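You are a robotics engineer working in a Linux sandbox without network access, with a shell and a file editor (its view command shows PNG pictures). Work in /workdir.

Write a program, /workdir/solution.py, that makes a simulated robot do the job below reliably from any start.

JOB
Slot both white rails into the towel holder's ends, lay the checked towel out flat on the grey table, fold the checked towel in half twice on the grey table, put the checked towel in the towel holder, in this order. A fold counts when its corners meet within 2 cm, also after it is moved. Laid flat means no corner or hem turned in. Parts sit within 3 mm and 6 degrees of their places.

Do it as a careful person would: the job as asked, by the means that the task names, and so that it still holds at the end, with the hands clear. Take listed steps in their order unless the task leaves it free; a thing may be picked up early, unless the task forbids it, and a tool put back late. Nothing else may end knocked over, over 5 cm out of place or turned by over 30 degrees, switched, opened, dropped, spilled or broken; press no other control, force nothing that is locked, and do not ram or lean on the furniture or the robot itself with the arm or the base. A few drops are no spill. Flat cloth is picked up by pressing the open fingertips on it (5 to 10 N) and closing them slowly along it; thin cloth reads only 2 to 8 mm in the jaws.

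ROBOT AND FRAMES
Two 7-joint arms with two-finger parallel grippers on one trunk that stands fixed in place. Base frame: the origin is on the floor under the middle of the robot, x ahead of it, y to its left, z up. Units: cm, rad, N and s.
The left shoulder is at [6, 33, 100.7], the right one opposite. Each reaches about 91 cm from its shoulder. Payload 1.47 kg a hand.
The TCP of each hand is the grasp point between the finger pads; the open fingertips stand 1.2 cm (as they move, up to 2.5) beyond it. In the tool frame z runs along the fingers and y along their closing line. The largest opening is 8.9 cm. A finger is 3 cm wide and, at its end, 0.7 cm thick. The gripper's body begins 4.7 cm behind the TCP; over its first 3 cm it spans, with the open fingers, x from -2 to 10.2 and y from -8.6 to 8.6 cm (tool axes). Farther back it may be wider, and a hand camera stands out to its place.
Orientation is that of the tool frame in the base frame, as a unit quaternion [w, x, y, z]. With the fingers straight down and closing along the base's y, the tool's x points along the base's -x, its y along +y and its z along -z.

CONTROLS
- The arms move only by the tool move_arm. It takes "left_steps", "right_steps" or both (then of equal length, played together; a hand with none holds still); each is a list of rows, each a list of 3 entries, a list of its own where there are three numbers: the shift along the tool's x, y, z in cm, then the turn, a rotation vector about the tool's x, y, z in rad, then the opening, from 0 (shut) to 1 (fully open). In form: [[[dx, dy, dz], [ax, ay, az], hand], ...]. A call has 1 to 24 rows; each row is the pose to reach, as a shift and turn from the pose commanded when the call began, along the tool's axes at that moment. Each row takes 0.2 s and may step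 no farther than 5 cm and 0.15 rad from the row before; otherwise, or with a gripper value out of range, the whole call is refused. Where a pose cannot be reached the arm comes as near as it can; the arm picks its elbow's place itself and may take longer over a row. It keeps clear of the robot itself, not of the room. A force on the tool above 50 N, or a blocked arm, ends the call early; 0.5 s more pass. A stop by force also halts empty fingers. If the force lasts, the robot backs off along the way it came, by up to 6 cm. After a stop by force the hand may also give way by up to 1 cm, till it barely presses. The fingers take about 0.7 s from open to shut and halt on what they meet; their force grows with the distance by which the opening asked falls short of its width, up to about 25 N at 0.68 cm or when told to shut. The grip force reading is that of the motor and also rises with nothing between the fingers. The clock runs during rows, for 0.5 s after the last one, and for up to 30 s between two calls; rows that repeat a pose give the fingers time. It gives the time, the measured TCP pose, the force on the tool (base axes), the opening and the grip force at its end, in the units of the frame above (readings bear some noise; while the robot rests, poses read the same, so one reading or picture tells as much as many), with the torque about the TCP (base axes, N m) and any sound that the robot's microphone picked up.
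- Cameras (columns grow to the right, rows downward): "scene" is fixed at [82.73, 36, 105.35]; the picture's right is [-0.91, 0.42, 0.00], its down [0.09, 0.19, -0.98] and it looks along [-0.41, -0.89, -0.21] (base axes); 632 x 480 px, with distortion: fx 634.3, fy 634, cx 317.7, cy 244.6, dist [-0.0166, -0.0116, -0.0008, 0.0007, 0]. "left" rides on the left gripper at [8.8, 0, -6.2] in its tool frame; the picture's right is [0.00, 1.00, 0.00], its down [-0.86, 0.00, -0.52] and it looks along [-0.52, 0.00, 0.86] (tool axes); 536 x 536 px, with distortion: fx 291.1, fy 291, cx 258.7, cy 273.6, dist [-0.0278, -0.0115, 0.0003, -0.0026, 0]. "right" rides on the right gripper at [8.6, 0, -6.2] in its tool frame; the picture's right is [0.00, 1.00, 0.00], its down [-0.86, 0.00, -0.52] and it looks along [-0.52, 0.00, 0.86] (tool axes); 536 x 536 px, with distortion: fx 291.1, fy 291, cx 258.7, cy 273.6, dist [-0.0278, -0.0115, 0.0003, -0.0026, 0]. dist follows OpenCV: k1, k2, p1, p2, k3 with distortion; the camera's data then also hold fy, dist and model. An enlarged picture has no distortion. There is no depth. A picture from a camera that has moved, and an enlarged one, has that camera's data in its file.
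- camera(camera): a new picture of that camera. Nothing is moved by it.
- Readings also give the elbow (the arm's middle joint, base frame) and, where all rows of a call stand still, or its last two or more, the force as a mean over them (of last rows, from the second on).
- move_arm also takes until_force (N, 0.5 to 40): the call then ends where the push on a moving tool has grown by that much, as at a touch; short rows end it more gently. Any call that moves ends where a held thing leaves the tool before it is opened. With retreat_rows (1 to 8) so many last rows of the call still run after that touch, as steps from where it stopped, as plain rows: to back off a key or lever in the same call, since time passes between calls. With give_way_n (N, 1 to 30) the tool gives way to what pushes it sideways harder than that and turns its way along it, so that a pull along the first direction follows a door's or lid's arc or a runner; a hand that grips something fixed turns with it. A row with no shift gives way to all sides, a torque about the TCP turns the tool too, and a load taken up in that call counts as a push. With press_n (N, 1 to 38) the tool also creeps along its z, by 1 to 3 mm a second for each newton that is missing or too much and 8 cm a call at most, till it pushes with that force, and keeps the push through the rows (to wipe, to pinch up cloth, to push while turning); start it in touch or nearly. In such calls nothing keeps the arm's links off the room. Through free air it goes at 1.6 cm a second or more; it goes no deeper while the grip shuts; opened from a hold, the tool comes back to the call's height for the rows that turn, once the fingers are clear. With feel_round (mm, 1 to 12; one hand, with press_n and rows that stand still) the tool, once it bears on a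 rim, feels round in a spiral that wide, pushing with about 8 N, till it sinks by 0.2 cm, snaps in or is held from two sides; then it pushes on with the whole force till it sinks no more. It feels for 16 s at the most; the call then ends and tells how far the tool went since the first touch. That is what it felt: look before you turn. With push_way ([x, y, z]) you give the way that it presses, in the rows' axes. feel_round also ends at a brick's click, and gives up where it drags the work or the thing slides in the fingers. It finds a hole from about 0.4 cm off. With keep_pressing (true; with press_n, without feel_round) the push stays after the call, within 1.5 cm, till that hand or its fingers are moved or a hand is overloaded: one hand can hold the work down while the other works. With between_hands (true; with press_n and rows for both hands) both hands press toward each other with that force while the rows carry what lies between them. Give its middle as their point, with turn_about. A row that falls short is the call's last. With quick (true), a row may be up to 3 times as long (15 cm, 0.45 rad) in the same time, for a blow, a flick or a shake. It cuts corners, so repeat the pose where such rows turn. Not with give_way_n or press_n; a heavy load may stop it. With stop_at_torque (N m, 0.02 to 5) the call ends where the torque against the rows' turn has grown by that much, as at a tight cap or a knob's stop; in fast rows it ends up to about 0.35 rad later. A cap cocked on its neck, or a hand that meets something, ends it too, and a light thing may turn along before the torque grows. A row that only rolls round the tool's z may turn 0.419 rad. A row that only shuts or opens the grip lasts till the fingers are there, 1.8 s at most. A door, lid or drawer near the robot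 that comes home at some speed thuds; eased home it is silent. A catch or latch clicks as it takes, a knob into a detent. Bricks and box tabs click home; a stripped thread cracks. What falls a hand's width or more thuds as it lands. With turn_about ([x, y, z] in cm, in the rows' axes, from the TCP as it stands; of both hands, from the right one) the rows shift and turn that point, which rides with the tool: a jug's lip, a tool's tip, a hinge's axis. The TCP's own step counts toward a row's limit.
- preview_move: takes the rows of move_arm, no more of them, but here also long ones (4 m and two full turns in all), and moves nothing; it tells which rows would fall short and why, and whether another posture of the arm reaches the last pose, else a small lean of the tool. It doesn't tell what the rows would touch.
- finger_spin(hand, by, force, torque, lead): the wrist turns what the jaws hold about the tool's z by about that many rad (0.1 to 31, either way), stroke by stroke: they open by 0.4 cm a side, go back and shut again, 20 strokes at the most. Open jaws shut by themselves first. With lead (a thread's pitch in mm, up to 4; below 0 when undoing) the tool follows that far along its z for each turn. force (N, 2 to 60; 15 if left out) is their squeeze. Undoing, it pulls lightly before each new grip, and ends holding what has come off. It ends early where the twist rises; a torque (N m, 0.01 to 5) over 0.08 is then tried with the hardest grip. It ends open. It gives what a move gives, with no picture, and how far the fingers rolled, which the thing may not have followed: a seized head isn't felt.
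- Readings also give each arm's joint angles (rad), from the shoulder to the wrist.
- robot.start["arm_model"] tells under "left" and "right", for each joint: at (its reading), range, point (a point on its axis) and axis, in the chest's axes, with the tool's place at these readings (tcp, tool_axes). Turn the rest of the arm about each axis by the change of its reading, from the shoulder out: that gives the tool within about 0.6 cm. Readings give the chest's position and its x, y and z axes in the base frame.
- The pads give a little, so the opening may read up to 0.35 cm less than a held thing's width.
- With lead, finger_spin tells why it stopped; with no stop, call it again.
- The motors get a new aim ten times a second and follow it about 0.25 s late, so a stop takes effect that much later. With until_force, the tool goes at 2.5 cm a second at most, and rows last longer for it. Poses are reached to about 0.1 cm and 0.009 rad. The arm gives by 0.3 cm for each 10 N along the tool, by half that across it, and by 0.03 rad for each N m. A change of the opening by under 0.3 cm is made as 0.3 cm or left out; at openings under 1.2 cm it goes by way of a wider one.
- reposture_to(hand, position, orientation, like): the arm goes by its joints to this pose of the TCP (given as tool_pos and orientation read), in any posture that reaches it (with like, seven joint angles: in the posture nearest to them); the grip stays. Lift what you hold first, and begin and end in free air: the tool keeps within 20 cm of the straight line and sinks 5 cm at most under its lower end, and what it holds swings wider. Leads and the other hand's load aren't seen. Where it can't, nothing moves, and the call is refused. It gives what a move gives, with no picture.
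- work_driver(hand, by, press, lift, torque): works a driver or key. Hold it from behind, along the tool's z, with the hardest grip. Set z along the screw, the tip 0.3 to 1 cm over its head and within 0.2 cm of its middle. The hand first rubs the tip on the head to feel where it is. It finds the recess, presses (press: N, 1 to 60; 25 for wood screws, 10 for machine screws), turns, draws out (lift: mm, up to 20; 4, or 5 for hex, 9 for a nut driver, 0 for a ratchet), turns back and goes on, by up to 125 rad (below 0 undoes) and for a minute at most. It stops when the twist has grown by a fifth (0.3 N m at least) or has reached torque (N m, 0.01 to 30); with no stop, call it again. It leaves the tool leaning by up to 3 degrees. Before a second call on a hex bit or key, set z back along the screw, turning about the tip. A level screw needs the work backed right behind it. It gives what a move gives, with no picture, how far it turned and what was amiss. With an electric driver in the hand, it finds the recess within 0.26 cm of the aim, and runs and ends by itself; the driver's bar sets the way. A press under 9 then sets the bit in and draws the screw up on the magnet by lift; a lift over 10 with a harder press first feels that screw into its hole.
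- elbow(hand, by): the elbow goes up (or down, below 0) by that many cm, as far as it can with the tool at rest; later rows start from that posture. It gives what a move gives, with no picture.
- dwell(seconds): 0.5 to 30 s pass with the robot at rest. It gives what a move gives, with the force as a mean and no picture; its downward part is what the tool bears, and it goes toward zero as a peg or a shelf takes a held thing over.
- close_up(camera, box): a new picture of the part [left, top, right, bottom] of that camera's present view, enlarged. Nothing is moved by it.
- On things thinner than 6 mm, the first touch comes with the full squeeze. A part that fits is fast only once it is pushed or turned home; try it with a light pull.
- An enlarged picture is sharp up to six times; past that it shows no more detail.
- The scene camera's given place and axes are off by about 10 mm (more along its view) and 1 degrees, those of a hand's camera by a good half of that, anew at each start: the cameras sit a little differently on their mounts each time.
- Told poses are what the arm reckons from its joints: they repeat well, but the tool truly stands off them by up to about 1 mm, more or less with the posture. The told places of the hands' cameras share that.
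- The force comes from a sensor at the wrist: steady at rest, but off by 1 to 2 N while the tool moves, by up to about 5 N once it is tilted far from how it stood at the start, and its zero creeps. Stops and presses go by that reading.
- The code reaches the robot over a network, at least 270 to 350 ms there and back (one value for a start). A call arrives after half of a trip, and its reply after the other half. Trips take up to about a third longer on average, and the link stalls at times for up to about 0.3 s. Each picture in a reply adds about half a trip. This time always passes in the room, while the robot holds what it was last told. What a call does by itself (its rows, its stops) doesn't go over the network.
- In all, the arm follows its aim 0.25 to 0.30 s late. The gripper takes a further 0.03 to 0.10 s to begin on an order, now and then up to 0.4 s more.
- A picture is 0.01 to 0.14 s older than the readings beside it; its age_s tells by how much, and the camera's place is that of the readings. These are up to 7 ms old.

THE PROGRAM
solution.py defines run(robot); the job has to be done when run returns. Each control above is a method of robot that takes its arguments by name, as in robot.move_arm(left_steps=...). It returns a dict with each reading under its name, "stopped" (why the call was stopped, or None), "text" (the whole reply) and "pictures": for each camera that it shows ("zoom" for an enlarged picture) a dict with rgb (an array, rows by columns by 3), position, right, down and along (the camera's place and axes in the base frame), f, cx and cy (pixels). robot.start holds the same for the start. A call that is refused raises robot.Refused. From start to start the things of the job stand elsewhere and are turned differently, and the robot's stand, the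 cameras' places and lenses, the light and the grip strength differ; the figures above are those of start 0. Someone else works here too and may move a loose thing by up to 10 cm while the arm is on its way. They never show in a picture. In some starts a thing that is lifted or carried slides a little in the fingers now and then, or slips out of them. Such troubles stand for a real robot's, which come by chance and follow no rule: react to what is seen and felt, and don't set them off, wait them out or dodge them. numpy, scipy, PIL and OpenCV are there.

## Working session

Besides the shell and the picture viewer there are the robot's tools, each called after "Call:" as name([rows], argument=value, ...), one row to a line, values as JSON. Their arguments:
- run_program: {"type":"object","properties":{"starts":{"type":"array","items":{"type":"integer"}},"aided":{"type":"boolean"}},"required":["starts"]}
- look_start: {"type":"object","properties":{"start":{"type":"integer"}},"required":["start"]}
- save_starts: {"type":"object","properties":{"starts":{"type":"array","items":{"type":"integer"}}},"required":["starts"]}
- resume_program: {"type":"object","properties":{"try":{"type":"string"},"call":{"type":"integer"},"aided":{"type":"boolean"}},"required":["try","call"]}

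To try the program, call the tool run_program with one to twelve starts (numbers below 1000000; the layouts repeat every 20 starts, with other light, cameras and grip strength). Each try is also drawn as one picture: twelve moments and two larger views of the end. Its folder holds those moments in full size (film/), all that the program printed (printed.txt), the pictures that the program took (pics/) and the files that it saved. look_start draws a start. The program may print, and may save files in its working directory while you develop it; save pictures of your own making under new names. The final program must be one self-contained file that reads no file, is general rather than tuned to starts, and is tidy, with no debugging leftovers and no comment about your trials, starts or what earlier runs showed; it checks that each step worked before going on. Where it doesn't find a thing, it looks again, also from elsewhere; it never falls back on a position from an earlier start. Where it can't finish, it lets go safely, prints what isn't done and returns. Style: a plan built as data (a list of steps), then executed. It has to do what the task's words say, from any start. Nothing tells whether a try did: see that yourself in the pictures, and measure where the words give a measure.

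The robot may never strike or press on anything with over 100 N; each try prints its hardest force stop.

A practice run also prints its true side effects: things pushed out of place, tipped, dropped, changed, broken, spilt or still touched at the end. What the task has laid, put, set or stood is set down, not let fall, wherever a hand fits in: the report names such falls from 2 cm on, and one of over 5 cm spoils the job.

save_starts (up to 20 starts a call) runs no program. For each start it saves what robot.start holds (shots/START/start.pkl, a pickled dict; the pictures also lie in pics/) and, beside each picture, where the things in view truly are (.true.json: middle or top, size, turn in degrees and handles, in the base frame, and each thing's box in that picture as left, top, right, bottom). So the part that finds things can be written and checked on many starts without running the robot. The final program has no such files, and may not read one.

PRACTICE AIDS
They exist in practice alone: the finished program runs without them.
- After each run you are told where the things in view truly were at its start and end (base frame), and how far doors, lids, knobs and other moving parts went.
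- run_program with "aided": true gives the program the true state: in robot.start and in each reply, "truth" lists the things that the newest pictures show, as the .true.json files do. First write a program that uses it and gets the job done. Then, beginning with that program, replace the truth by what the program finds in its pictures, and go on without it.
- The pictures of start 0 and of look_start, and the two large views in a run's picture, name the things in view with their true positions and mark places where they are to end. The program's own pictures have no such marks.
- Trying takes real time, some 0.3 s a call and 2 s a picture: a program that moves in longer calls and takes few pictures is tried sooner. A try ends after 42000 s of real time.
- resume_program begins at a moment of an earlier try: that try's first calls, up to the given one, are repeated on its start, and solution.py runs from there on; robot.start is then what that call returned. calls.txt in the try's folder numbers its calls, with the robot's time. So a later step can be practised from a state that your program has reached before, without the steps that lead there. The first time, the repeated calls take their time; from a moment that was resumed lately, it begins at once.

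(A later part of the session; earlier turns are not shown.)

```bash
cd /workdir && cat src/60_towel.py
```

```text
# ---------------------------------------------------------------- spreading the towel

SIDE = {"left": 1, "right": -1}
PRESS = 7.0
CORNER_GAP = 4.2
HOVER_Z = TABLE_Z + 9
CORNER_DROP = 53.0
HANG_Z = TABLE_Z + 50
HEM_INSET, SIDE_INSET = 1.4, 3.0


class TowelHands:
    """The ways in which the hands take cloth up and let it go."""

    def __init__(self, arms):
        self.arms = arms

    @staticmethod
    def pair(spot, half, z, turn, gap=0.0, lean=0.0):
        """Both hands side by side across a spot, their fingertips at height z and leant so far ahead."""
        return {hand: fingertips_at(hand, at_height(spot.at(0, SIDE[hand] * half), z), spot.angle + turn, gap,
                                    lean * heading(spot.angle)) for hand in HANDS}

    def work_jaws(self, gaps, shifts, **options):
        """Takes the jaws through these openings; each hand's shift is shared out over the way from open to shut."""
        start = {hand: (self.arms.pos(hand), self.arms.axes(hand)) for hand in shifts}
        self.arms.play([{hand: (pos + at_height(shifts[hand], 0) * (gap - gaps[0]) / (gaps[-1] - gaps[0]), axes, gap)
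                         for hand, (pos, axes) in start.items()} for gap in gaps], **options)

    def pinch(self, places, gap, rows=6, shifts=None, least=0.17, **descent):
        """Presses the open fingertips on the cloth and closes them along it. places maps hands to a point and a yaw."""
        arms = self.arms

        def over(z):
            return {hand: fingertips_at(hand, at_height(point, z), yaw, gap) for hand, (point, yaw) in places.items()}

        arms.go(over(HOVER_Z), rest=1)
        arms.go(over(TABLE_Z + 0.4), step=1.2, **descent)
        self.work_jaws([gap, *np.linspace(gap, 1.4, rows + 1), 0.0], shifts or dict.fromkeys(places, (0, 0)), press_n=PRESS)
        log("pinch", [(hand, arms.fingertips(hand), arms.width(hand), arms.force(hand)[2], arms.here(hand).lean) for hand in places])
        if min(arms.width(hand) for hand in places) < least:
            self.release(list(places), gap, shifts and {hand: -shift for hand, shift in shifts.items()})
            raise Missed("a pinch caught too little cloth")
        arms.holding |= set(places)

    def move(self, *legs, **options):
        """Moves with cloth in the jaws, and makes sure that it is still there."""
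        whole_way = self.arms.go(*legs, **options)
        log("  moved", self.arms.readings["t"], [(hand, self.arms.fingertips(hand), self.arms.width(hand)) for hand in sorted(self.arms.holding)])
        if any(self.arms.width(hand) < 0.07 for hand in self.arms.holding):
            raise Slipped("the towel has left the jaws")
        return whole_way

    def release(self, hands, gap=CORNER_GAP, shifts=None, **options):
        self.arms.holding -= set(hands)
        self.work_jaws([0.0, *np.linspace(1.5, gap, 4), gap], shifts or dict.fromkeys(hands, (0, 0)), **options)
        self.raise_hands(hands)

    def raise_hands(self, hands, z=HOVER_Z + 6):
        arms = self.arms
        arms.go({hand: arms.shifted(hand, np.array([0, 0, max(0.0, z - arms.fingertips(hand)[2])])) for hand in hands})

    def span(self):
        return np.linalg.norm(self.arms.fingertips("left") - self.arms.fingertips("right"))

    def tauten(self, spot, z, widest):
        """Draws the hands apart till the cloth between them pulls; gives half of a span that is just short of that."""
        self.move(self.pair(spot, widest, z, PI), step=0.5, until_force=4)
        log("taut", self.span(), self.arms.force("left"), self.arms.force("right"))
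        return self.span() / 2 - 0.5

    def shake(self, way):
        """Shakes the hanging towel this way and back, so that corners caught in its folds fall out."""
        start = {hand: (self.arms.pos(hand), self.arms.axes(hand)) for hand in self.arms.holding}
        truth('scene')
        self.arms.play([{hand: (pos + at_height(swing * way, 0), axes, 0.0) for hand, (pos, axes) in start.items()}
                        for swing in (10, 0) * 4 + (0,) * 6], quick=True)
        truth('scene')


class Spreader(TowelHands):
    """Finds the towel, opens it out and lays it flat."""

    def __init__(self, arms, eye):
        super().__init__(arms)
        self.eye = eye
        self.holder = self.table = self.lane = self.where = self.trail = self.tail = self.corners = None
        self.strung_out = False

    def survey(self, holder):
        """Finds the towel and the free part of the table, and chooses the lane in which it is to lie."""
        middle = np.array([52.0, holder.centre[1] + 40])
        views = [self.eye.look(middle + [0, aside], 55) for aside in (-10, 14)]
        self.holder, self.table = holder, Table(views, middle, holder)
        self.lane = self.table.find_spot(np.radians(np.arange(-24, 25, 4)), (24, 24, 17, 17), (9, 33, 21, 21),
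                                         ((22, 12), (22, -12)))
        self.where = self.lane.centre

    def observe(self, distance=46, z=CLOTH_Z):
        """The whole towel as seen from above; it is looked for all round where it was last."""
        self.arms.go({"left": PARKED["left"]})
        others = [self.lane.centre, self.holder.centre[:2], self.lane.at(-10, 25), self.lane.at(20), self.lane.at(-20)]
        for _ in range(8):
            try:
                view = self.eye.look(self.where, distance)
                cloth = Cloth(view, self.where, z)
                dump("cloth", (view, self.where))
            except Trouble:
                if not others:
                    raise
                self.where, distance = others.pop(0), 55
                continue
            self.where = cloth.centre
            if cloth.whole:
                log("cloth", cloth.centre, cloth.area, [round(c.flaw, 1) for c in cloth.corners()[:4]])
                return cloth
            distance = min(distance + 5, 58)
        raise Trouble("the towel could not be brought into view")

    def glance(self, point):
        """The towel near a point, seen from the right while the left hand holds it."""
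        self.arms.go({"right": fingertips_at("right", at_height(point + [0, -2], TABLE_Z + 22), PI / 2, FULL_GAP)}, rest=1)
        view = self.eye.snap()
        dump("cloth", (view, point))
        return Cloth(view, point)

    def corner_grips(self, hand, corner, depth):
        """The ways to pinch a corner, each a cost, a point and a yaw. The jaws close along an edge, as the weave runs."""
        for (along, across), half_turns in itertools.product((corner.edges, corner.edges[::-1]), (0, 1)):
            point = corner.tip + depth * (SIDE_INSET * along + HEM_INSET * across)
            yaw = nearest_turn(angle_of(along) - PI / 2 + half_turns * PI, easy_yaw(hand, point), 2 * PI)
            aim = fingertips_at(hand, at_height(point, TABLE_Z), yaw, CORNER_GAP)
            tight = 1 - self.table.room(Spot(point, yaw).border(10.5, 4, 7.5, 7.5), for_hand=True).min()
            far = stretch(hand, aim.pos, orientation(yaw, aim.lean)) - WRIST_RANGE
            yield (0.15 * (yaw - easy_yaw(hand, point))**2 + 1.5 * np.linalg.norm(aim.lean)**2 + max(tight, 0) +
                   max(far, 0) + max(2 - self.table.room(point), 0)), point, yaw

    def pinch_corner(self, hand, corners, look_again):
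        """Pinches the handiest of the corners; after a miss it looks again and reaches deeper."""
        for depth in (1.1, 1.4, 1.7):
            _, point, yaw = min(((2 * corner.flaw + cost, point, yaw) for corner in corners or look_again()
                                 for cost, point, yaw in self.corner_grips(hand, corner, depth)), key=lambda way: way[0])
            with contextlib.suppress(Missed):
                return self.pinch({hand: (point, yaw)}, CORNER_GAP)
            corners = None
        raise Trouble("the towel's corner cannot be pinched")

    def tips(self, hand, point, z):
        return {hand: fingertips_at(hand, at_height(point, z), self.lane.angle + PI, 0.0)}

    def fetch(self, cloth):
        """Brings a towel that has fallen in or by the holder back to the lane."""
        arms = self.arms
        points, depth = cloth.chart.points[cloth.mask], ndimage.distance_transform_edt(cloth.mask)[cloth.mask]
        to_rim = abs((abs(self.holder.to_local(at_height(points, TABLE_Z))[:, :2]) - HOLDER_SIZE[:2] / 2).max(1))
        point = points[np.argmax(np.minimum(depth * cloth.chart.cell, 4) + np.minimum(to_rim, 8))]
        self.pinch({"right": (point, closing_yaw("right", point, heading(self.holder.angle)))}, 6.0, until_force=5)
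        self.move({"right": arms.shifted("right", np.array([0, 0, 45]))}, self.tips("right", self.lane.at(12, -5), TABLE_Z + 45), step=3)
        self.put_down()

    def heap_corners(self):
        """The corners of the towel as it lies. If it has been strung out, the end that hung lowest is a true one."""
        cloth = self.observe()
        if (abs(self.holder.to_local(at_height(cloth.centre, TABLE_Z))[:2]) < HOLDER_SIZE[:2] / 2 + 6).all():
            self.fetch(cloth)
            cloth = self.observe()
        self.arms.go({"right": PARKED["right"]})
        tail = [cloth.tip_toward(-heading(self.lane.angle))]
        return tail if self.strung_out else cloth.corners() or tail

    def find_tail(self):
        self.tail = self.glance(self.trail.at(-29)).tip_toward(-heading(self.trail.angle))
        log("tail", self.tail.tip, self.tail.flaw, np.linalg.norm(self.tail.tip - self.trail.centre))
        truth()
        return [self.tail]

    def hang_by_corner(self):
        """Hangs the towel from a corner, and lowers it so that the opposite corner brushes along the table."""
        self.pinch_corner("left", None, self.heap_corners)
        self.strung_out = False
        self.trail = line = Spot(self.lane.at(-9, -3), self.lane.angle + 1.1).moved(26)
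        self.move({"left": self.arms.shifted("left", np.array([0, 0, 12]))},
                  self.tips("left", line.at(-39), TABLE_Z + CORNER_DROP + 3), step=3, rest=1)
        self.shake(-outward("left", line.at(-39)))
        self.move(self.tips("left", line.at(-37), TABLE_Z + CORNER_DROP), self.tips("left", line.at(-22), TABLE_Z + CORNER_DROP - 6),
                  self.tips("left", line.centre, TABLE_Z + 28), step=2.5)
        if np.linalg.norm(self.find_tail()[0].tip - line.centre) < 21:
            raise Trouble("the towel does not hang to its full length")

    def stretch_diagonal(self):
        """Takes the opposite corner too, and stretches the towel so that the other two corners hang apart."""
        spot = self.lane.moved(-6)
        self.pinch_corner("right", [self.tail], self.find_tail)
        self.move({"right": self.arms.shifted("right", np.array([0, 0, 8]))}, self.pair(spot, 18, TABLE_Z + 32, PI), step=3)
        half = self.tauten(spot, TABLE_Z + 32, 26)
        self.move(self.pair(spot.moved(9), half, TABLE_Z + 30, PI), step=2, rest=3)
        self.move(self.pair(spot.moved(7), half, TABLE_Z + 27, PI), self.pair(spot.moved(-3), half, TABLE_Z + 22, PI),
                  self.pair(spot.moved(-14), half, TABLE_Z + 11, PI), step=2.5)
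        self.move(self.tips("right", spot.at(-15, -11), TABLE_Z + 2), step=2.5)
        self.release(["right"])
        self.where = spot.at(3, half - 16)

    def next_corners(self):
        cloth = self.glance(self.where)
        corners = [corner for corner in cloth.corners() if np.linalg.norm(corner.tip - self.where) < 10]
        truth()
        log("next corner", [(c.tip, c.flaw) for c in cloth.corners()[:3]], self.where)
        if not corners:
            raise Trouble("no corner lies beside the held one")
        return corners

    def lay_roughly(self):
        """Takes the corner next to the left hand's, and lays the towel down so that its other end lies open."""
        self.pinch_corner("right", None, self.next_corners)
        self.move({"right": self.arms.shifted("right", np.array([0, 0, 10]))}, self.pair(self.lane.moved(-5), 10.5, TABLE_Z + 22, PI), step=3)
        self.lay_back(self.hang_by_hem(10.5))

    def hang_by_hem(self, half):
        """Lifts the towel clear by both hands, stretches it and shakes it out; gives half the hands' span."""
        spot = self.lane.moved(-8)
        self.move(self.pair(spot, half, HANG_Z, PI), step=3)
        half = self.tauten(spot, HANG_Z, 14.5)
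        self.move(self.pair(spot, half, HANG_Z, PI))
        self.shake(-heading(spot.angle))
        return half

    def lay_back(self, half):
        """Lays the hanging towel down toward the robot; what does not fit in the lane piles up at its near end."""
        lane = self.lane
        start = max(ahead for ahead in range(-20, 27) if all(
            np.linalg.norm(lane.at(ahead, SIDE[hand] * half) - SHOULDER[hand][:2]) < 78 for hand in HANDS))
        run = min(start + 5, 36.5)
        path = [(start - 1, 46.5), (start - 15, 38.5), (start - 15 - run, 38.5 - run), (start - 15 - run + min(36.5 - run, 6), 2)]
        self.move(self.pair(lane.moved(start), half, HANG_Z, PI), step=2.5, rest=3)
        truth('scene')
        self.move(*[self.pair(lane.moved(ahead), half, TABLE_Z + height, PI) for ahead, height in path], step=2.5)
        self.release(HANDS)
        self.where = lane.at(start - 12 - run / 2)

    def lay_away(self, half):
        """Lays the hanging towel down away from the robot, in the direction in which the held hem points."""
        start = self.lane.moved(-TOWEL_LENGTH / 2)

        def along(*path):
            return [self.pair(start.moved(ahead), half, TABLE_Z + height, PI) for ahead, height in path]

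        self.move(*along((-9, HANG_Z - TABLE_Z)), step=2, rest=3)
        truth('scene')
        self.move(*along((-7, 46.5), (3, 41), (41, 2.5)), step=2.5)
        self.move(*along((45, 0.6)), step=1.2)
        self.release(HANDS, shifts={hand: SIDE[hand] * CORNER_GAP / 2 * left_of(heading(start.angle)) for hand in HANDS})
        self.where = self.lane.centre

    def relay(self, cloth):
        """Lifts the towel by its far end. If that is an open hem it is laid out; else it is turned end for end."""
        corners = {hand: cloth.tip_toward(heading(self.lane.angle + SIDE[hand] * PI / 4)) for hand in HANDS}
        across = corners["left"].tip - corners["right"].tip
        spot = Spot((corners["left"].tip + corners["right"].tip) / 2, angle_of(across) - PI / 2)
        if np.linalg.norm(across) < 25 or math.cos(spot.angle - self.lane.angle) < 0.8:
            raise Trouble("the towel's far end does not lie open")
        edges = {hand: corners[hand].edges[::-SIDE[hand]] for hand in HANDS}
        is_hem = np.linalg.norm(across) < TOWEL_WIDTH + 1.5 and all(
            corners[hand].flaw < TRUE_CORNER and abs(edges[hand][0] @ unit(across)) > 0.85 for hand in HANDS)
        log("far end", is_hem, np.linalg.norm(across), [(c.tip, c.flaw) for c in corners.values()])
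        places, shifts = {}, {}
        for hand in HANDS:
            hem, side = edges[hand] if is_hem else (-SIDE[hand] * unit(across), -heading(spot.angle))
            point = corners[hand].tip + (SIDE_INSET * hem + HEM_INSET * side if is_hem else 4 * corners[hand].inward)
            places[hand], shifts[hand] = (point, angle_of(hem) - SIDE[hand] * PI / 2), is_hem * CORNER_GAP / 2 * hem
        self.arms.go(self.pair(spot, np.linalg.norm(across) / 2, HOVER_Z + 12, PI, CORNER_GAP))
        self.pinch(places, CORNER_GAP, shifts=shifts)
        half = min(self.span() / 2, 11)
        self.move(self.pair(spot.moved(-5), half, TABLE_Z + 12, PI), step=3)
        (self.lay_away if is_hem else self.lay_back)(self.hang_by_hem(half))

    def is_flat(self, cloth):
        corners, stray = cloth.quadrangle()
        sides = np.linalg.norm(corners - np.roll(corners, -1, 0), axis=1)
        log("flat?", sides, stray, cloth.area / (TOWEL_LENGTH * TOWEL_WIDTH), corners.ravel())
        return stray < 1.1 and (abs(sides - [TOWEL_LENGTH, TOWEL_WIDTH] * 2) < [1.3, 2.2] * 2).all()

    def lay_flat(self):
        """Lays the towel down again and again, till it is seen to be flat."""
        for _ in range(6):
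            cloth = self.observe()
            truth()
            if self.is_flat(cloth):
                self.corners = cloth.quadrangle()[0]
                return
            with contextlib.suppress(Missed):
                self.relay(cloth)
        raise Trouble("the towel does not come to lie flat")

    def put_down(self):
        """Frees the hands. If one still holds the towel, it strings it out along the lane, away from the robot."""
        arms = self.arms
        keepers = [hand for hand in HANDS if hand in arms.holding and arms.width(hand) > 0.07][:1]
        arms.holding = set(keepers)
        others = [hand for hand in HANDS if hand not in keepers]
        self.release(others)
        arms.go({hand: PARKED[hand] for hand in others})
        self.where = self.lane.centre
        for hand in keepers:
            reach = max(ahead for ahead in range(-20, 21) if np.linalg.norm(self.lane.at(ahead) - SHOULDER[hand][:2]) < 82)
            with contextlib.suppress(Slipped):
                self.move(self.tips(hand, self.lane.at(-29), TABLE_Z + CORNER_DROP + 3), step=3, rest=3)
                self.move(self.tips(hand, self.lane.at(-19), TABLE_Z + 46), self.tips(hand, self.lane.at(reach), TABLE_Z + 2.5), step=2.5)
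                self.strung_out = True
            self.release([hand])
```

```bash
cd /workdir && cat src/50_cloth.py src/70_folds.py src/90_plan.py; cat dev/u2.py dev/short.py dev/log.py dev/build.sh dev/show.sh
```

```text
# ---------------------------------------------------------------- seeing the towel and the free table

TOWEL_LENGTH, TOWEL_WIDTH = 46.5, 33.2
CLOTH_Z = TABLE_Z + 0.2
OUTLINE_STEP = 0.15
TRUE_CORNER = 1.5


def is_yellow(tones):
    return (tones[..., 1] > 0.38) & (tones[..., 1] > 1.9 * tones[..., 0])


def fit_line(points):
    """A point on the line through the points, its direction from the first to the last, and their scatter."""
    middle = points.mean(0)
    _, spread, ways = np.linalg.svd(points - middle, full_matrices=False)
    return middle, ways[0] * math.copysign(1.0, ways[0] @ (points[-1] - points[0])), spread[1] / math.sqrt(len(points))


def crossing(one, other):
    """Where two lines, each a point and a direction, meet."""
    return one[0] + one[1] * ((other[0] - one[0]) @ left_of(other[1])) / (one[1] @ left_of(other[1]) + 1e-9)


@dataclass
class Corner:
    """A pointed place of the towel's outline; its edges lead anticlockwise and clockwise from the tip.

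    The lower the flaw, the more it looks like a true corner that lies flat.
    """
    tip: np.ndarray
    edges: np.ndarray
    flaw: float

    @property
    def inward(self):
        return unit(self.edges.sum(0))


class Cloth:
    """The towel as one picture shows it, taken to lie at height z."""

    def __init__(self, view, near, z=CLOTH_Z):
        self.chart = chart = Chart(near, 42, 0.14)
        self.tones, seen = chart.draw(view, z)
        self.yellow = is_yellow(self.tones) & seen
        warmth = ndimage.gaussian_filter(self.tones[..., 0] + self.tones[..., 1], 0.7)
        striped = (warmth > 0.13) & (self.tones[..., 0] < 0.18) & chart.grown(self.yellow, 1.2) & seen
        mask = (striped | self.yellow) & (warmth > cv2.dilate(warmth, chart.disc(0.3)) / 2)
        patches = chart.patches(chart.tidy(mask, 0.55, 0.15), 25)
        if not patches:
            raise Trouble("the towel is not in sight")
        self.mask = ndimage.binary_fill_holes(patches[0])
        self.area = self.mask.sum() * chart.cell**2
        self.centre = chart.points[self.mask].mean(0)
        self.unseen = chart.grown(~seen, 0.8)
        self.whole = not (self.mask & self.unseen).any()
        self.outline = self._trace()

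    def _trace(self):
        """Evenly spaced points round the towel, anticlockwise."""
        contour = max(cv2.findContours(self.mask.astype(np.uint8), cv2.RETR_EXTERNAL, cv2.CHAIN_APPROX_NONE)[0], key=len)
        points = ndimage.gaussian_filter1d(self.chart.place(contour[:, 0]), 1.2, axis=0, mode="wrap")
        if cv2.contourArea(points.astype(np.float32), oriented=True) < 0:
            points = points[::-1]
        run = np.concatenate([[0], np.cumsum(np.linalg.norm(np.diff(points, axis=0), axis=1))])
        return np.stack([np.interp(np.arange(0, run[-1], OUTLINE_STEP), run, column) for column in points.T], axis=1)

    def at(self, layer, points):
        column, row = np.moveaxis(np.clip(self.chart.pixel(points).round().astype(int), 0, self.chart.size - 1), -1, 0)
        return layer[row, column]

    def corners(self):
        """The pointed places of the outline, the most corner-like first."""
        span = round(2.5 / OUTLINE_STEP)
        before, after = self.outline - np.roll(self.outline, span, 0), np.roll(self.outline, -span, 0) - self.outline
        turns = np.arctan2(before[:, 0] * after[:, 1] - before[:, 1] * after[:, 0], (before * after).sum(1))
        peaks = np.flatnonzero((turns > 0.7) & (turns == ndimage.maximum_filter1d(turns, 2 * span, mode="wrap")))
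        return sorted((self._corner(k) for k in peaks if not self.at(self.unseen, self.outline[k])),
                      key=lambda corner: corner.flaw)

    def _corner(self, index):
        """A true corner is square and sharp, and holds one plain, evenly lit check with a stripe on each side."""
        steps = np.arange(round(0.7 / OUTLINE_STEP), round(5.5 / OUTLINE_STEP))
        lines = [fit_line(self.outline.take(index + side * steps, axis=0, mode="wrap")) for side in (1, -1)]
        edges, tip = np.array([line[1] for line in lines]), self.outline[index]
        bluntness = np.linalg.norm(crossing(*lines) - tip)
        if bluntness < 1.2:
            tip = crossing(*lines)
        grid = tip + np.moveaxis(np.meshgrid(*[np.arange(1.2, 6.7, 0.2)] * 2, indexing="ij"), 0, -1) @ edges
        yellow, light = self.at(self.yellow, grid), self.at(self.tones[..., 2], grid)
        flaws = [abs(edges[0] @ edges[1]) / 0.4, max(line[2] for line in lines) / 0.3, bluntness / 1.5,
                 (1 - yellow[:12, :12].mean()) / 0.2, light[:12, :12].std() / 0.15,
                 yellow[12:, :12].mean(1).min(), yellow[:12, 12:].mean(0).min()]
        return Corner(tip, edges, float(np.linalg.norm(flaws)))

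    def tip_toward(self, way):
        """The end of the towel that reaches farthest this way, as a corner."""
        tip = self.outline[np.argmax(self.outline @ way)]
        for corner in self.corners():
            if corner.flaw < TRUE_CORNER and np.linalg.norm(corner.tip - tip) < 2:
                return corner
        around = self.chart.points[self.mask]
        inward = angle_of(around[np.linalg.norm(around - tip, axis=1) < 6].mean(0) - tip)
        return Corner(tip, np.array([heading(inward - PI / 4), heading(inward + PI / 4)]), 2.0)

    def quadrangle(self):
        """The corners of the four-sided figure that fits the outline, anticlockwise from the start of a long side.

        Also gives how far the outline strays from that figure.
        """
        corners = rectangle(*self.chart.box_round(self.mask))
        for _ in range(3):
            lines = []
            for start, end in zip(corners, np.roll(corners, -1, 0)):
                along = (self.outline - start) @ unit(end - start)
                aside = abs((self.outline - start) @ left_of(unit(end - start)))
                near = (along > 1.5) & (along < np.linalg.norm(end - start) - 1.5) & (aside < 4)
                if near.sum() < 10:
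                    return corners, math.inf
                lines.append(fit_line(self.outline[near]))
            corners = np.array([crossing(lines[k - 1], lines[k]) for k in range(4)])
        border = np.concatenate([np.linspace(start, end, 40) for start, end in zip(corners, np.roll(corners, -1, 0))])
        gaps = np.linalg.norm(border[:, None] - self.outline, axis=2)
        return corners, max(gaps.min(1).max(), gaps.min(0).max() - 0.3)


@dataclass
class Spot:
    """A place on the table with a direction that counts as ahead."""
    centre: np.ndarray
    angle: float

    def at(self, ahead, left=0.0):
        return self.centre + ahead * heading(self.angle) + left * left_of(heading(self.angle))

    def moved(self, ahead, left=0.0):
        return Spot(self.at(ahead, left), self.angle)

    def locate(self, point):
        """How far ahead and to the left a point lies."""
        offset = np.asarray(point)[:2] - self.centre
        return offset @ heading(self.angle), offset @ left_of(heading(self.angle))

    def border(self, behind, ahead, right, left):
        corners = [self.at(-behind, -right), self.at(ahead, -right), self.at(ahead, left), self.at(-behind, left)]
        return np.concatenate([np.linspace(corners[k - 1], corners[k], 24) for k in range(4)])


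class Table:
    """Where the table top is free, as far as it has been seen."""

    def __init__(self, views, near, holder):
        self.chart = chart = Chart(near, 52, 0.5)
        seen_at_all, taken = np.zeros((2, chart.size, chart.size), bool)
        edges = []
        for view in views:
            tones, seen = chart.draw(view)
            towel = chart.grown(chart.tidy(is_yellow(tones) & seen, 1.0, 0.5), 2.0)
            taken |= seen & ~towel & (np.linalg.norm(tones[..., :2], axis=-1) > 0.17)
            seen_at_all |= seen
            edges += self._edges(tones, seen & ~towel, near)
        if not edges:
            raise Trouble("the table's edge is not in sight")
        self.edge = max(edges)
        taken = chart.tidy(taken, 1.0, 1.0) | ~seen_at_all
        box = chart.fill(rectangle(holder.centre, holder.angle, *HOLDER_SIZE[:2]))
        brink = chart.points[..., 0] < self.edge
        self._to_anything = self._distances(taken | box | brink)
        self._to_tall = self._distances(taken & seen_at_all & ~chart.grown(box, 6) & ~chart.grown(brink, 2))

    def _edges(self, tones, seen, near):
        """The x of every long, sharp step between the robot and the given place; the last is the table's edge."""
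        steps = np.linalg.norm(tones[3:] - tones[:-3], axis=-1)
        steps = ndimage.maximum_filter1d(steps, 3, axis=0)
        usable = seen[3:] & seen[:-3] & (abs(self.chart.points[3:, :, 1] - near[1]) < 22)
        return [x for x, row, use in zip(self.chart.points[:, 0, 0], steps, usable)
                if x < near[0] - 10 and use.sum() > 50 and np.percentile(row[use], 35) > 0.12]

    def _distances(self, taken):
        return self.chart.cell * (ndimage.distance_transform_edt(~taken) - ndimage.distance_transform_edt(taken))

    def room(self, points, for_hand=False):
        """How far the points are from anything on the table and from its edge, or from what a low hand would strike."""
        column, row = np.moveaxis(np.clip(self.chart.pixel(points).round().astype(int), 0, self.chart.size - 1), -1, 0)
        return (self._to_tall if for_hand else self._to_anything)[row, column]

    def find_spot(self, angles, cloth_reach, hand_reach, grips):
        """The roomiest place within easy reach for a piece of work.

        Each reach tells how far the cloth or a low hand extends behind, ahead, to the right and to the left of
        the spot; grips are the points, ahead and to the left, that the left and the right hand must come to.
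        """
        centres, best = self.chart.points[::2, ::2].reshape(-1, 1, 2), (math.inf, None)
        centres = centres[self.room(centres[:, 0]) > 8]
        for angle in angles:
            spot = Spot(np.zeros(2), angle)
            cloth_room = self.room(centres + spot.border(*cloth_reach)).min(1)
            hand_room = self.room(centres + spot.border(*hand_reach), for_hand=True).min(1)
            cost = np.maximum(7 - cloth_room, 0)**2 + 2 * np.maximum(3 - hand_room, 0)**2
            cost += 25 * (angle - np.median(angles))**2
            for hand, grip in zip(HANDS, grips):
                span = np.linalg.norm(centres[:, 0] + spot.at(*grip) - SHOULDER[hand][:2], axis=1)
                cost += np.maximum(span - 62, 0)**2 / 30 + np.maximum(50 - span, 0)**2 / 30
            if cost.min() < best[0]:
                best = cost.min(), Spot(centres[cost.argmin(), 0], angle), cloth_room[cost.argmin()], hand_room[cost.argmin()]
        log("spot", best[1].centre, math.degrees(best[1].angle), float(best[2]), float(best[3]))
        return best[1]


# ---------------------------------------------------------------- folding and stowing the towel

@dataclass
class Fold:
    """How a fold is made: the hands pinch the crease at both ends, lift it and lay it down toward the robot.

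    turn is the hands' yaw against the way ahead, and bias moves the crease toward the flap that ends on top.
    """
    gap: float
    rows: int
    turn: float
    bias: float
    least_hold: float
    landing_angles: tuple
    hand_reach: tuple
    lean: float = 0.6
    end_height: float = 1.0
    inset: float = 1.8


FIRST_FOLD = Fold(5.0, 5, PI / 2, 0.4, 0.17, (40, 45, 50), (22, 21, 18, 20))
SECOND_FOLD = Fold(8.0, 1, 3 * PI / 2, 0.0, 0.3, (-45, -35, -25), (18, 9, 13, 21))
SCOOP = {"depth": 5.5, "outside": 1.5, "tilt": 0.06, "side": 1, "lean": 0.45, "end_height": 1.8}


class Folder(TowelHands):
    """Folds the flat towel twice and carries it to the holder."""

    def __init__(self, arms, spreader, work):
        super().__init__(arms)
        self.spreader, self.work = spreader, work
        self.landing = None

    def crease(self, fold):
        """The line that halves the towel's long sides, as a spot, with half its length and the flaps' length."""
        corners = self.spreader.corners
        ends = (corners[[0, 2]] + corners[[1, 3]]) / 2
        flap = np.linalg.norm(corners[[0, 2]] - corners[[1, 3]], axis=1).mean() / 2
        crease = Spot(ends.mean(0), nearest_turn(angle_of(ends[1] - ends[0]) - PI / 2, 0))
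        return crease.moved(fold.bias), np.linalg.norm(ends[1] - ends[0]) / 2, flap

    def pinch_crease(self, fold):
        crease, half, _ = self.crease(fold)
        self.arms.go(self.pair(crease, half + 2, HOVER_Z + 12, fold.turn, fold.gap))
        self.pinch({hand: (crease.at(0, SIDE[hand] * (half - fold.inset)), crease.angle + fold.turn) for hand in HANDS},
                   fold.gap, fold.rows, least=fold.least_hold)
        truth('scene')

    def fold(self, fold):
        crease, half, flap = self.crease(fold)
        self.landing = self.spreader.table.find_spot(
            np.radians(fold.landing_angles), (flap / 2 + 1, flap / 2 + 4, half, half), fold.hand_reach,
            ((flap / 2, half), (flap / 2, -half)))
        drop = flap - fold.gap / 2

        def at(spot, height, lean=0.0):
            return self.pair(spot, half - fold.inset, TABLE_Z + height, fold.turn, 0.0, lean)

        self.move(at(crease, drop + 6), step=2.5)
        truth('scene')
        if min(self.arms.width(hand) for hand in HANDS) < fold.least_hold:
            raise Trouble("a pinch has lost a layer of the towel")
        end = self.landing.moved(-drop / 2)
        start = end.moved(drop + 9)
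        way = [Spot(crease.centre + share * (start.centre - crease.centre), crease.angle + share * (start.angle - crease.angle))
               for share in np.linspace(0, 1, 5)[1:]]
        self.move(*[at(spot, drop + 6) for spot in way], step=2, rest=3)
        truth('scene')
        self.move(at(end.moved(drop + 7), drop + 2), at(end.moved(drop - 3), drop - 3, fold.lean / 3),
                  at(end.moved(3), fold.end_height + 2, fold.lean), at(end, fold.end_height, fold.lean), step=2)
        self.withdraw(HANDS)
        self.spreader.where = self.landing.centre

    def withdraw(self, hands, gap=1.6):
        """Opens the jaws a little and draws the fingers back off the cloth."""
        arms = self.arms
        arms.holding.clear()
        arms.go({hand: arms.shifted(hand, 0, gap) for hand in hands})
        arms.go({hand: arms.shifted(hand, -6 * arms.axes(hand)[:, 2]) for hand in hands}, step=1)
        self.raise_hands(hands)

    def check(self, length, width, z):
        cloth = self.spreader.observe(36, z)
        corners, stray = cloth.quadrangle()
        self.spreader.corners = corners
        sides = np.linalg.norm(corners - np.roll(corners, -1, 0), axis=1)
        box = cloth.chart.box_round(cloth.mask)
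        log("folded", sides, stray, box[2:], corners.ravel())
        truth()
        if stray > 3 or box[2] > length + 3 or box[3] > width + 3:
            raise Trouble("the towel's corners do not meet")

    def open_edge(self):
        """The middle of the folded towel's short edge where the hems lie, facing inward, and the towel's length."""
        corners = self.spreader.corners
        ends = sorted((corners[[1, 3]] + corners[[2, 0]]) / 2, key=lambda end: -SCOOP["side"] * self.landing.locate(end)[1])
        return Spot(ends[0], angle_of(ends[1] - ends[0])), np.linalg.norm(ends[1] - ends[0])

    def scoop(self):
        """Gathers all layers at an edge into the right hand: one finger pins them, the other comes in from outside."""
        arms, gap, edge = self.arms, SCOOP["depth"] + SCOOP["outside"], self.open_edge()[0]
        inward = heading(edge.angle)
        yaw, point = closing_yaw("right", edge.centre, inward), edge.at(SCOOP["depth"] - gap / 2)
        for z, step in ((HOVER_Z, 4.5), (TABLE_Z + 0.7, 1.2)):
            arms.go({"right": fingertips_at("right", at_height(point, z), yaw, gap, SCOOP["tilt"] * inward)}, step=step, rest=1)
        pos, axes = arms.pos("right"), arms.axes("right")
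        arms.play([{"right": (pos, axes, gap)}] * 4, press_n=PRESS)
        pos, axes = arms.pos("right"), arms.axes("right")
        arms.play([{"right": (pos + at_height(inward * (gap - max(now, 0.8)) / 2, tip_length(now) - tip_length(gap)), axes, now)}
                   for now in [*np.linspace(gap, 1.4, 11)[1:], 0.0]], press_n=PRESS)
        log("scoop", arms.fingertips("right"), arms.width("right"))
        truth('scene')
        if arms.width("right") < 0.44:
            self.release(["right"], gap, {"right": -gap / 2 * inward})
            raise Missed("the jaws did not catch all layers of the folded towel")
        arms.holding.add("right")

    def stow(self):
        arms, holder = self.arms, self.work.holder
        edge, length = self.open_edge()
        turn, drop = closing_yaw("right", edge.centre, heading(edge.angle)) - edge.angle, length - SCOOP["depth"]

        def at(spot, z, lean=0.0):
            return {"right": fingertips_at("right", at_height(spot.centre, z), spot.angle + turn, 0.0, lean * heading(spot.angle))}

        self.move(at(edge.moved(SCOOP["depth"] + 4), TABLE_Z + 9), at(edge.moved(length - 2), RIM_Z + drop + 4), step=2)
        truth('scene')
        angle = nearest_turn(holder.angle + turn, easy_yaw("right", holder.centre)) - turn
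        end = Spot(holder.centre[:2], angle).moved(SCOOP["depth"] - length / 2)
        self.move(at(end.moved(drop + 8), RIM_Z + drop + 4), step=2.5, rest=3)
        truth('scene')
        dump("carry", (self.spreader.eye.snap(), holder))
        self.move(at(end.moved(drop + 7), RIM_Z + drop - 1), at(end.moved(drop - 4), FLOOR_Z + drop - 2, SCOOP["lean"] / 3),
                  at(end.moved(3), FLOOR_Z + SCOOP["end_height"] + 2, SCOOP["lean"]), at(end, FLOOR_Z + SCOOP["end_height"], SCOOP["lean"]), step=2)
        truth('scene')
        log("stow force", arms.force("right"))
        self.withdraw(["right"], 2.5)
        self.spreader.where = holder.centre[:2]


# ---------------------------------------------------------------- the plan

@dataclass
class Step:
    """act raises Trouble unless it has worked. The hands are then freed, and it or an earlier step is done again."""
    name: str
    act: Callable
    free_hands: Callable
    back_to: str = None
    tries: int = 4


def park(arms):
    """Opens both hands, lifts them and takes them away from the work."""
    arms.holding.clear()
    for hand in HANDS:
        arms.go({hand: arms.shifted(hand, 0, FULL_GAP)},
                {hand: arms.shifted(hand, np.array([0, 0, max(0.0, PARKED[hand].pos[2] - arms.pos(hand)[2])]))})
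    arms.go(PARKED)


def make_plan(arms):
    eye = Eye(arms)
    work, spreader = HolderWork(arms, eye), Spreader(arms, eye)
    folder = Folder(arms, spreader, work)
    clear, put_down = partial(park, arms), spreader.put_down
    log(keep(arms, eye, work, spreader, folder))
    rails, hang, flat = "find the rails", "hang the towel by a corner", "lay the towel flat"
    check_half, check_quarter = "see that the first fold meets", "see that the second fold meets"
    half, quarter = (TOWEL_WIDTH, TOWEL_LENGTH / 2), (TOWEL_LENGTH / 2, TOWEL_WIDTH / 2)
    return [
        Step("take the hands aside", partial(arms.go, PARKED), clear),
        Step("calibrate the camera", work.calibrate, clear),
        Step(rails, work.inspect, clear),
        Step("slot the first rail", partial(work.fill, 1), clear, rails, 6),
        Step("slot the second rail", partial(work.fill, 2), clear, rails, 6),
        Step("find room on the table", lambda: spreader.survey(work.holder), clear),
        Step(hang, spreader.hang_by_corner, put_down, hang, 8),
        Step("stretch its diagonal", spreader.stretch_diagonal, put_down, hang, 6),
        Step("lay it down by a hem", spreader.lay_roughly, put_down, hang, 6),
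        Step(flat, spreader.lay_flat, put_down, hang, 6),
        Step("pinch its middle", partial(folder.pinch_crease, FIRST_FOLD), clear, flat),
        Step("fold it in half", partial(folder.fold, FIRST_FOLD), put_down, hang),
        Step(check_half, partial(folder.check, *half, TABLE_Z + 0.4), clear, hang),
        Step("pinch its new middle", partial(folder.pinch_crease, SECOND_FOLD), clear, check_half),
        Step("fold it in half again", partial(folder.fold, SECOND_FOLD), put_down, hang),
        Step("look at the holder again", work.confirm, clear, rails),
        Step(check_quarter, partial(folder.check, *quarter, TABLE_Z + 0.8), clear, hang),
        Step("take up the folded towel", folder.scoop, clear, check_quarter),
        Step("lay it in the holder", folder.stow, put_down, hang),
        Step("see that it lies folded in the holder", partial(folder.check, *quarter, FLOOR_Z + 0.8), clear, hang),
        Step("take the hands clear", clear, clear),
    ]


def execute(plan):
    """Works through the plan; gives the steps that are left undone."""
    names, failures, index = [step.name for step in plan], collections.Counter(), 0
    while index < len(plan):
        step = plan[index]
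        try:
            log(begin(step))
            step.act()
            index += 1
        except Trouble as trouble:
            print(f"Could not {step.name}: {trouble}.")
            log("TROUBLE", repr(trouble))
            with contextlib.suppress(Trouble):
                step.free_hands()
            failures[step.name] += 1
            if failures[step.name] == step.tries:
                break
            index = names.index(step.back_to or step.name)
    return plan[index:]


def run(robot):
    arms = Arms(robot)
    undone = execute(make_plan(arms))
    if undone:
        with contextlib.suppress(Trouble):
            park(arms)
        print("Not done: " + "; ".join(step.name for step in undone) + ".")
    else:
        print("The rails are slotted, and the folded towel is in the holder.")
_make_plan = make_plan
def make_plan(arms):
    plan = [replace(s, tries=min(s.tries, 2)) for s in _make_plan(arms) if 'rail' not in s.name and 'holder again' not in s.name]
    plan = [replace(s, tries=1) if 'fold' in s.name else s for s in plan]
    return plan[:[s.name for s in plan].index('take up the folded towel')]
_make_plan = make_plan
def make_plan(arms):
    return [replace(s, tries=min(s.tries, 2 if 'rail' not in s.name else 4)) for s in _make_plan(arms)]


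import pickle
LOG = open('log.txt', 'w')
np.set_printoptions(precision=2, suppress=True, linewidth=250, legacy='1.25')
def _r(a): return round(a, 2) if isinstance(a, float) else [_r(b) for b in a] if isinstance(a, (list, tuple)) else a
def log(*a):
    if a and a[0] is not None: print(*map(_r, a), file=LOG, flush=True)
_N = [0]
_KINDS = (View, Body, Spot, Table, Chart, Corner)
def _plain(o):
    if isinstance(o, (list, tuple)): return [_plain(b) for b in o]
    if isinstance(o, _KINDS): return dict({k: _plain(v) for k, v in o.__dict__.items()}, _class=type(o).__name__)
    return o
def _unplain(o):
    if isinstance(o, list): return [_unplain(b) for b in o]
    if isinstance(o, dict) and '_class' in o:
        x = object.__new__(globals()[o['_class']]); x.__dict__.update({k: _unplain(v) for k, v in o.items() if k != '_class'}); return x
    return o
def dump(name, o):
    _N[0] += 1; pickle.dump(_plain(o), open(f'dump_{_N[0]:02d}_{name}.pkl', 'wb'))
_ARMS = []
_STATE = ['mount', 'holder', 'held', 'filled', 'table', 'lane', 'where', 'tail', 'strung_out', 'trail', 'flat_corners', 'corners', 'landing']
def keep(*things): _ARMS[:] = things
def begin(step):
    t = _ARMS[0].readings['t']
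    log('STEP', step.name, t)
    pickle.dump([{k: _plain(v) for k, v in x.__dict__.items() if k in _STATE} for x in _ARMS[1:]], open(f'state_{t:06.1f}.pkl', 'wb'))
def restore(state):
    for x, d in zip(_ARMS[1:], state): x.__dict__.update({k: _unplain(v) for k, v in d.items()})
def truth(cam='right'):
    r = _ARMS[0].call('camera', camera=cam) if cam == 'scene' else _ARMS[0].readings
    t = [t for t in r.get('truth', []) if t['name'] == 'checked towel']
    if t:
        C = np.array(t[0]['own_corners'])
        log('   TRUTH', (C - [*C.mean(0)[:2], 74]).round(1).tolist(), C.mean(0)[:2], t[0]['lies_open'], t[0]['top_z'], 'pairs', np.array([np.linalg.norm(C[i] - C[j]) for i, j in ((0, 3), (1, 2), (0, 1), (3, 2), (0, 2), (1, 3))]).round(1))
        return C
#!/bin/bash
# build.sh [dev files appended] | final
cd /workdir
if [ "$1" == final ]; then cat src/*.py | grep -v -E '^\s*(log|dump|truth)\(' > solution.py; else cat src/*.py dev/log.py $@ > solution.py; fi
python3 -c "import ast;ast.parse(open('solution.py').read())"; date
#!/bin/bash
# show.sh rundir [exclude-regex]
grep -v -E "spotted|guess|${2:-zzzz}" /workdir/runs/$1/log.txt | sed 's/array//g; s/[][()]//g; s/,//g' | tr -s ' ' | cut -c1-200
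```

Call:
run_program(starts=[102,108,107,112,103,113], aided=true)

```text
start 102: the program ran to its end; ended at 423 s after 161 calls; force stops 0; side effects: none; picture: runs/039_start102/film.png
truly, at the start (base frame, cm): towel holder middle [44.3, -49.7, 76.5], turned 161.0 degrees; white rail middle [47.8, -50.9, 76.9], turned -109.0 degrees; white rail middle [40.9, -48.6, 76.9], turned -109.0 degrees; checked towel middle [51.0, -15.2, 76.3], its own corners [[41.2, -16.8, 74.1], [47.9, -24.6, 74.9], [64.2, -6.7, 74.1], [45.2, -18.6, 78.7]], 18% lying open; grey table top [63.5, -28.0, 74.0], turned 90.0 degrees; towel holder top [44.3, -49.7, 74.8], turned 161.0 degrees; laundry tub middle [73.4, 18.6, 78.2], turned -100.0 degrees
truly, at the end (base frame, cm): towel holder middle [44.3, -49.7, 76.5], turned 161.0 degrees; white rail middle [47.8, -50.9, 76.9], turned -109.0 degrees; white rail middle [40.9, -48.6, 76.9], turned -109.0 degrees; checked towel middle [46.4, -6.6, 74.4], its own corners [[58.4, 0.7, 74.6], [55.0, 1.1, 74.6], [56.2, 3.1, 74.1], [57.1, 2.2, 74.7]], 27% lying open; grey table top [63.5, -28.0, 74.0], turned 90.0 degrees; towel holder top [44.3, -49.7, 74.8], turned 161.0 degrees; laundry tub middle [73.7, 19.5, 78.2], turned -102.0 degrees
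The rails are slotted, and the folded towel is in the holder.

start 108: the program ran to its end; ended at 440 s after 158 calls; force stops 0; side effects: none; picture: runs/039_start108/film.png
truly, at the start (base frame, cm): towel holder middle [55.4, -29.6, 76.5], turned -128.0 degrees; white rail middle [57.6, -26.7, 76.9], turned -38.0 degrees; white rail middle [53.2, -32.5, 76.9], turned -38.0 degrees; checked towel middle [61.0, -0.2, 76.3], its own corners [[51.2, -1.8, 74.1], [57.9, -9.6, 74.9], [74.2, 8.3, 74.1], [55.2, -3.6, 78.7]], 18% lying open; grey table top [73.5, -13.0, 74.0], turned 90.0 degrees; towel holder top [55.4, -29.6, 74.8], turned -128.0 degrees
truly, at the end (base frame, cm): towel holder middle [54.7, -31.1, 76.5], turned -124.0 degrees; white rail middle [56.7, -28.1, 76.9], turned -34.0 degrees; white rail middle [52.7, -34.1, 76.9], turned -34.0 degrees; checked towel middle [54.6, 10.2, 74.5], its own corners [[67.7, 15.2, 74.4], [67.4, 14.4, 74.7], [67.6, 15.1, 74.8], [67.0, 16.0, 74.1]], 26% lying open; grey table top [73.5, -13.0, 74.0], turned 90.0 degrees; towel holder top [54.7, -31.1, 74.8], turned -124.0 degrees
Could not lay it down by a hem: no corner lies beside the held one.
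The rails are slotted, and the folded towel is in the holder.

start 107: the program ran to its end; ended at 332 s after 123 calls; force stops 0; side effects: none; picture: runs/039_start107/film.png
truly, at the start (base frame, cm): towel holder middle [59.2, -48.1, 76.5], turned -143.0 degrees; white rail middle [62.1, -45.9, 76.9], turned -53.0 degrees; white rail middle [56.3, -50.2, 76.9], turned -53.0 degrees; checked towel middle [61.0, -10.1, 76.3], its own corners [[51.2, -11.8, 74.1], [57.9, -19.6, 74.9], [74.2, -1.7, 74.1], [55.2, -13.6, 78.7]], 18% lying open; grey table top [73.5, -23.0, 74.0], turned 90.0 degrees; towel holder top [59.2, -48.1, 74.8], turned -143.0 degrees
truly, at the end (base frame, cm): towel holder middle [58.4, -49.6, 76.5], turned -138.0 degrees; white rail middle [61.1, -47.2, 76.9], turned -48.0 degrees; white rail middle [55.7, -52.0, 76.9], turned -48.0 degrees; checked towel middle [49.7, -4.2, 74.4], its own corners [[62.8, 0.9, 74.9], [62.0, 1.2, 74.1], [62.3, 0.6, 74.1], [61.3, -1.5, 74.1]], 28% lying open; grey table top [73.5, -23.0, 74.0], turned 90.0 degrees
The rails are slotted, and the folded towel is in the holder.

start 112: the program ran to its end; ended at 331 s after 120 calls; force stops 0; side effects: none; picture: runs/039_start112/film.png
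truly, at the start (base frame, cm): towel holder middle [48.4, -33.4, 76.5], turned 101.0 degrees; white rail middle [49.1, -36.9, 76.9], turned -169.0 degrees; white rail middle [47.8, -29.8, 76.9], turned -169.0 degrees; checked towel middle [56.0, -0.1, 76.3], its own corners [[46.2, -1.8, 74.1], [52.9, -9.6, 74.9], [69.2, 8.3, 74.1], [50.2, -3.6, 78.7]], 18% lying open; grey table top [68.5, -13.0, 74.0], turned 90.0 degrees; towel holder top [48.4, -33.4, 74.8], turned 101.0 degrees
truly, at the end (base frame, cm): towel holder middle [48.4, -33.4, 76.5], turned 101.0 degrees; white rail middle [49.1, -36.9, 76.9], turned -169.0 degrees; white rail middle [47.8, -29.8, 76.9], turned -169.0 degrees; checked towel middle [47.2, 6.4, 74.5], its own corners [[60.9, 9.1, 75.1], [59.9, 10.1, 74.2], [61.0, 7.3, 74.1], [60.9, 8.9, 74.5]], 27% lying open; grey table top [68.5, -13.0, 74.0], turned 90.0 degrees; towel holder top [48.4, -33.4, 74.8], turned 101.0 degrees; laundry tub middle [67.7, 39.4, 78.2], turned -114.0 degrees
The rails are slotted, and the folded towel is in the holder.

start 103: the program ran to its end; ended at 445 s after 168 calls; force stops 0; side effects: none; picture: runs/039_start103/film.png
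truly, at the start (base frame, cm): towel holder middle [49.5, -47.7, 76.5], turned 12.0 degrees; white rail middle [45.9, -48.4, 76.9], turned 102.0 degrees; white rail middle [53.0, -46.9, 76.9], turned 102.0 degrees; checked towel middle [46.0, -10.2, 76.3], its own corners [[36.2, -11.8, 74.1], [42.9, -19.6, 74.9], [59.2, -1.7, 74.1], [40.2, -13.6, 78.7]], 18% lying open; grey table top [58.5, -23.0, 74.0], turned 90.0 degrees; towel holder top [49.5, -47.7, 74.8], turned 12.0 degrees; laundry tub middle [49.3, 24.9, 78.2], turned -104.0 degrees
truly, at the end (base frame, cm): towel holder middle [49.5, -47.7, 76.5], turned 12.0 degrees; white rail middle [45.9, -48.4, 76.9], turned 102.0 degrees; white rail middle [53.0, -46.9, 76.9], turned 102.0 degrees; checked towel middle [38.5, -8.5, 74.4], its own corners [[52.3, -5.2, 74.3], [50.2, -1.7, 74.1], [49.3, -0.2, 74.1], [51.1, -2.7, 74.4]], 28% lying open; grey table top [58.5, -23.0, 74.0], turned 90.0 degrees; towel holder top [49.5, -47.7, 74.8], turned 12.0 degrees; laundry tub middle [49.2, 26.0, 78.2], turned -102.0 degrees
The rails are slotted, and the folded towel is in the holder.

start 113: the program ran to its end; ended at 265 s after 92 calls; force stops 0; side effects: none; picture: runs/039_start113/film.png
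truly, at the start (base frame, cm): towel holder middle [47.0, -60.3, 76.5], turned 171.0 degrees; white rail middle [50.5, -60.9, 76.9], turned -99.0 degrees; white rail middle [43.4, -59.7, 76.9], turned -99.0 degrees; checked towel middle [46.0, -25.2, 76.3], its own corners [[36.2, -26.8, 74.1], [42.9, -34.6, 74.9], [59.2, -16.7, 74.1], [40.2, -28.6, 78.7]], 18% lying open; grey table top [58.5, -38.0, 74.0], turned 90.0 degrees; towel holder top [47.0, -60.3, 74.8], turned 171.0 degrees; laundry tub middle [54.3, 8.7, 78.2], turned -79.0 degrees
truly, at the end (base frame, cm): towel holder middle [47.0, -60.3, 76.5], turned 171.0 degrees; white rail middle [50.5, -60.9, 76.9], turned -99.0 degrees; white rail middle [43.4, -59.7, 76.9], turned -99.0 degrees; checked towel middle [45.3, -22.2, 75.2], its own corners [[61.6, -32.1, 77.4], [66.6, -26.8, 75.2], [23.1, -25.3, 74.1], [28.8, -25.4, 74.3]], 30% lying open; grey table top [58.5, -38.0, 74.0], turned 90.0 degrees; towel holder top [47.0, -60.3, 74.8], turned 171.0 degrees
Could not stretch its diagonal: right hand out of reach, approached as far as the arm can: row 7 (row 7: joint 2, 4 at its end (1 is at the shoulder); short by 2.4 cm and 0.0 rad).
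Could not hang the towel by a corner: the towel does not hang to its full length.
Could not hang the towel by a corner: stopped in row 3 (left hand): the held thing left the tool; the commanded pose is now the measured one.
Not done: hang the towel by a corner; stretch its diagonal; lay it down by a hem; lay the towel flat; pinch its middle; fold it in half; see that the first fold meets; pinch its new middle; fold it in half again; see that the second fold meets.
```

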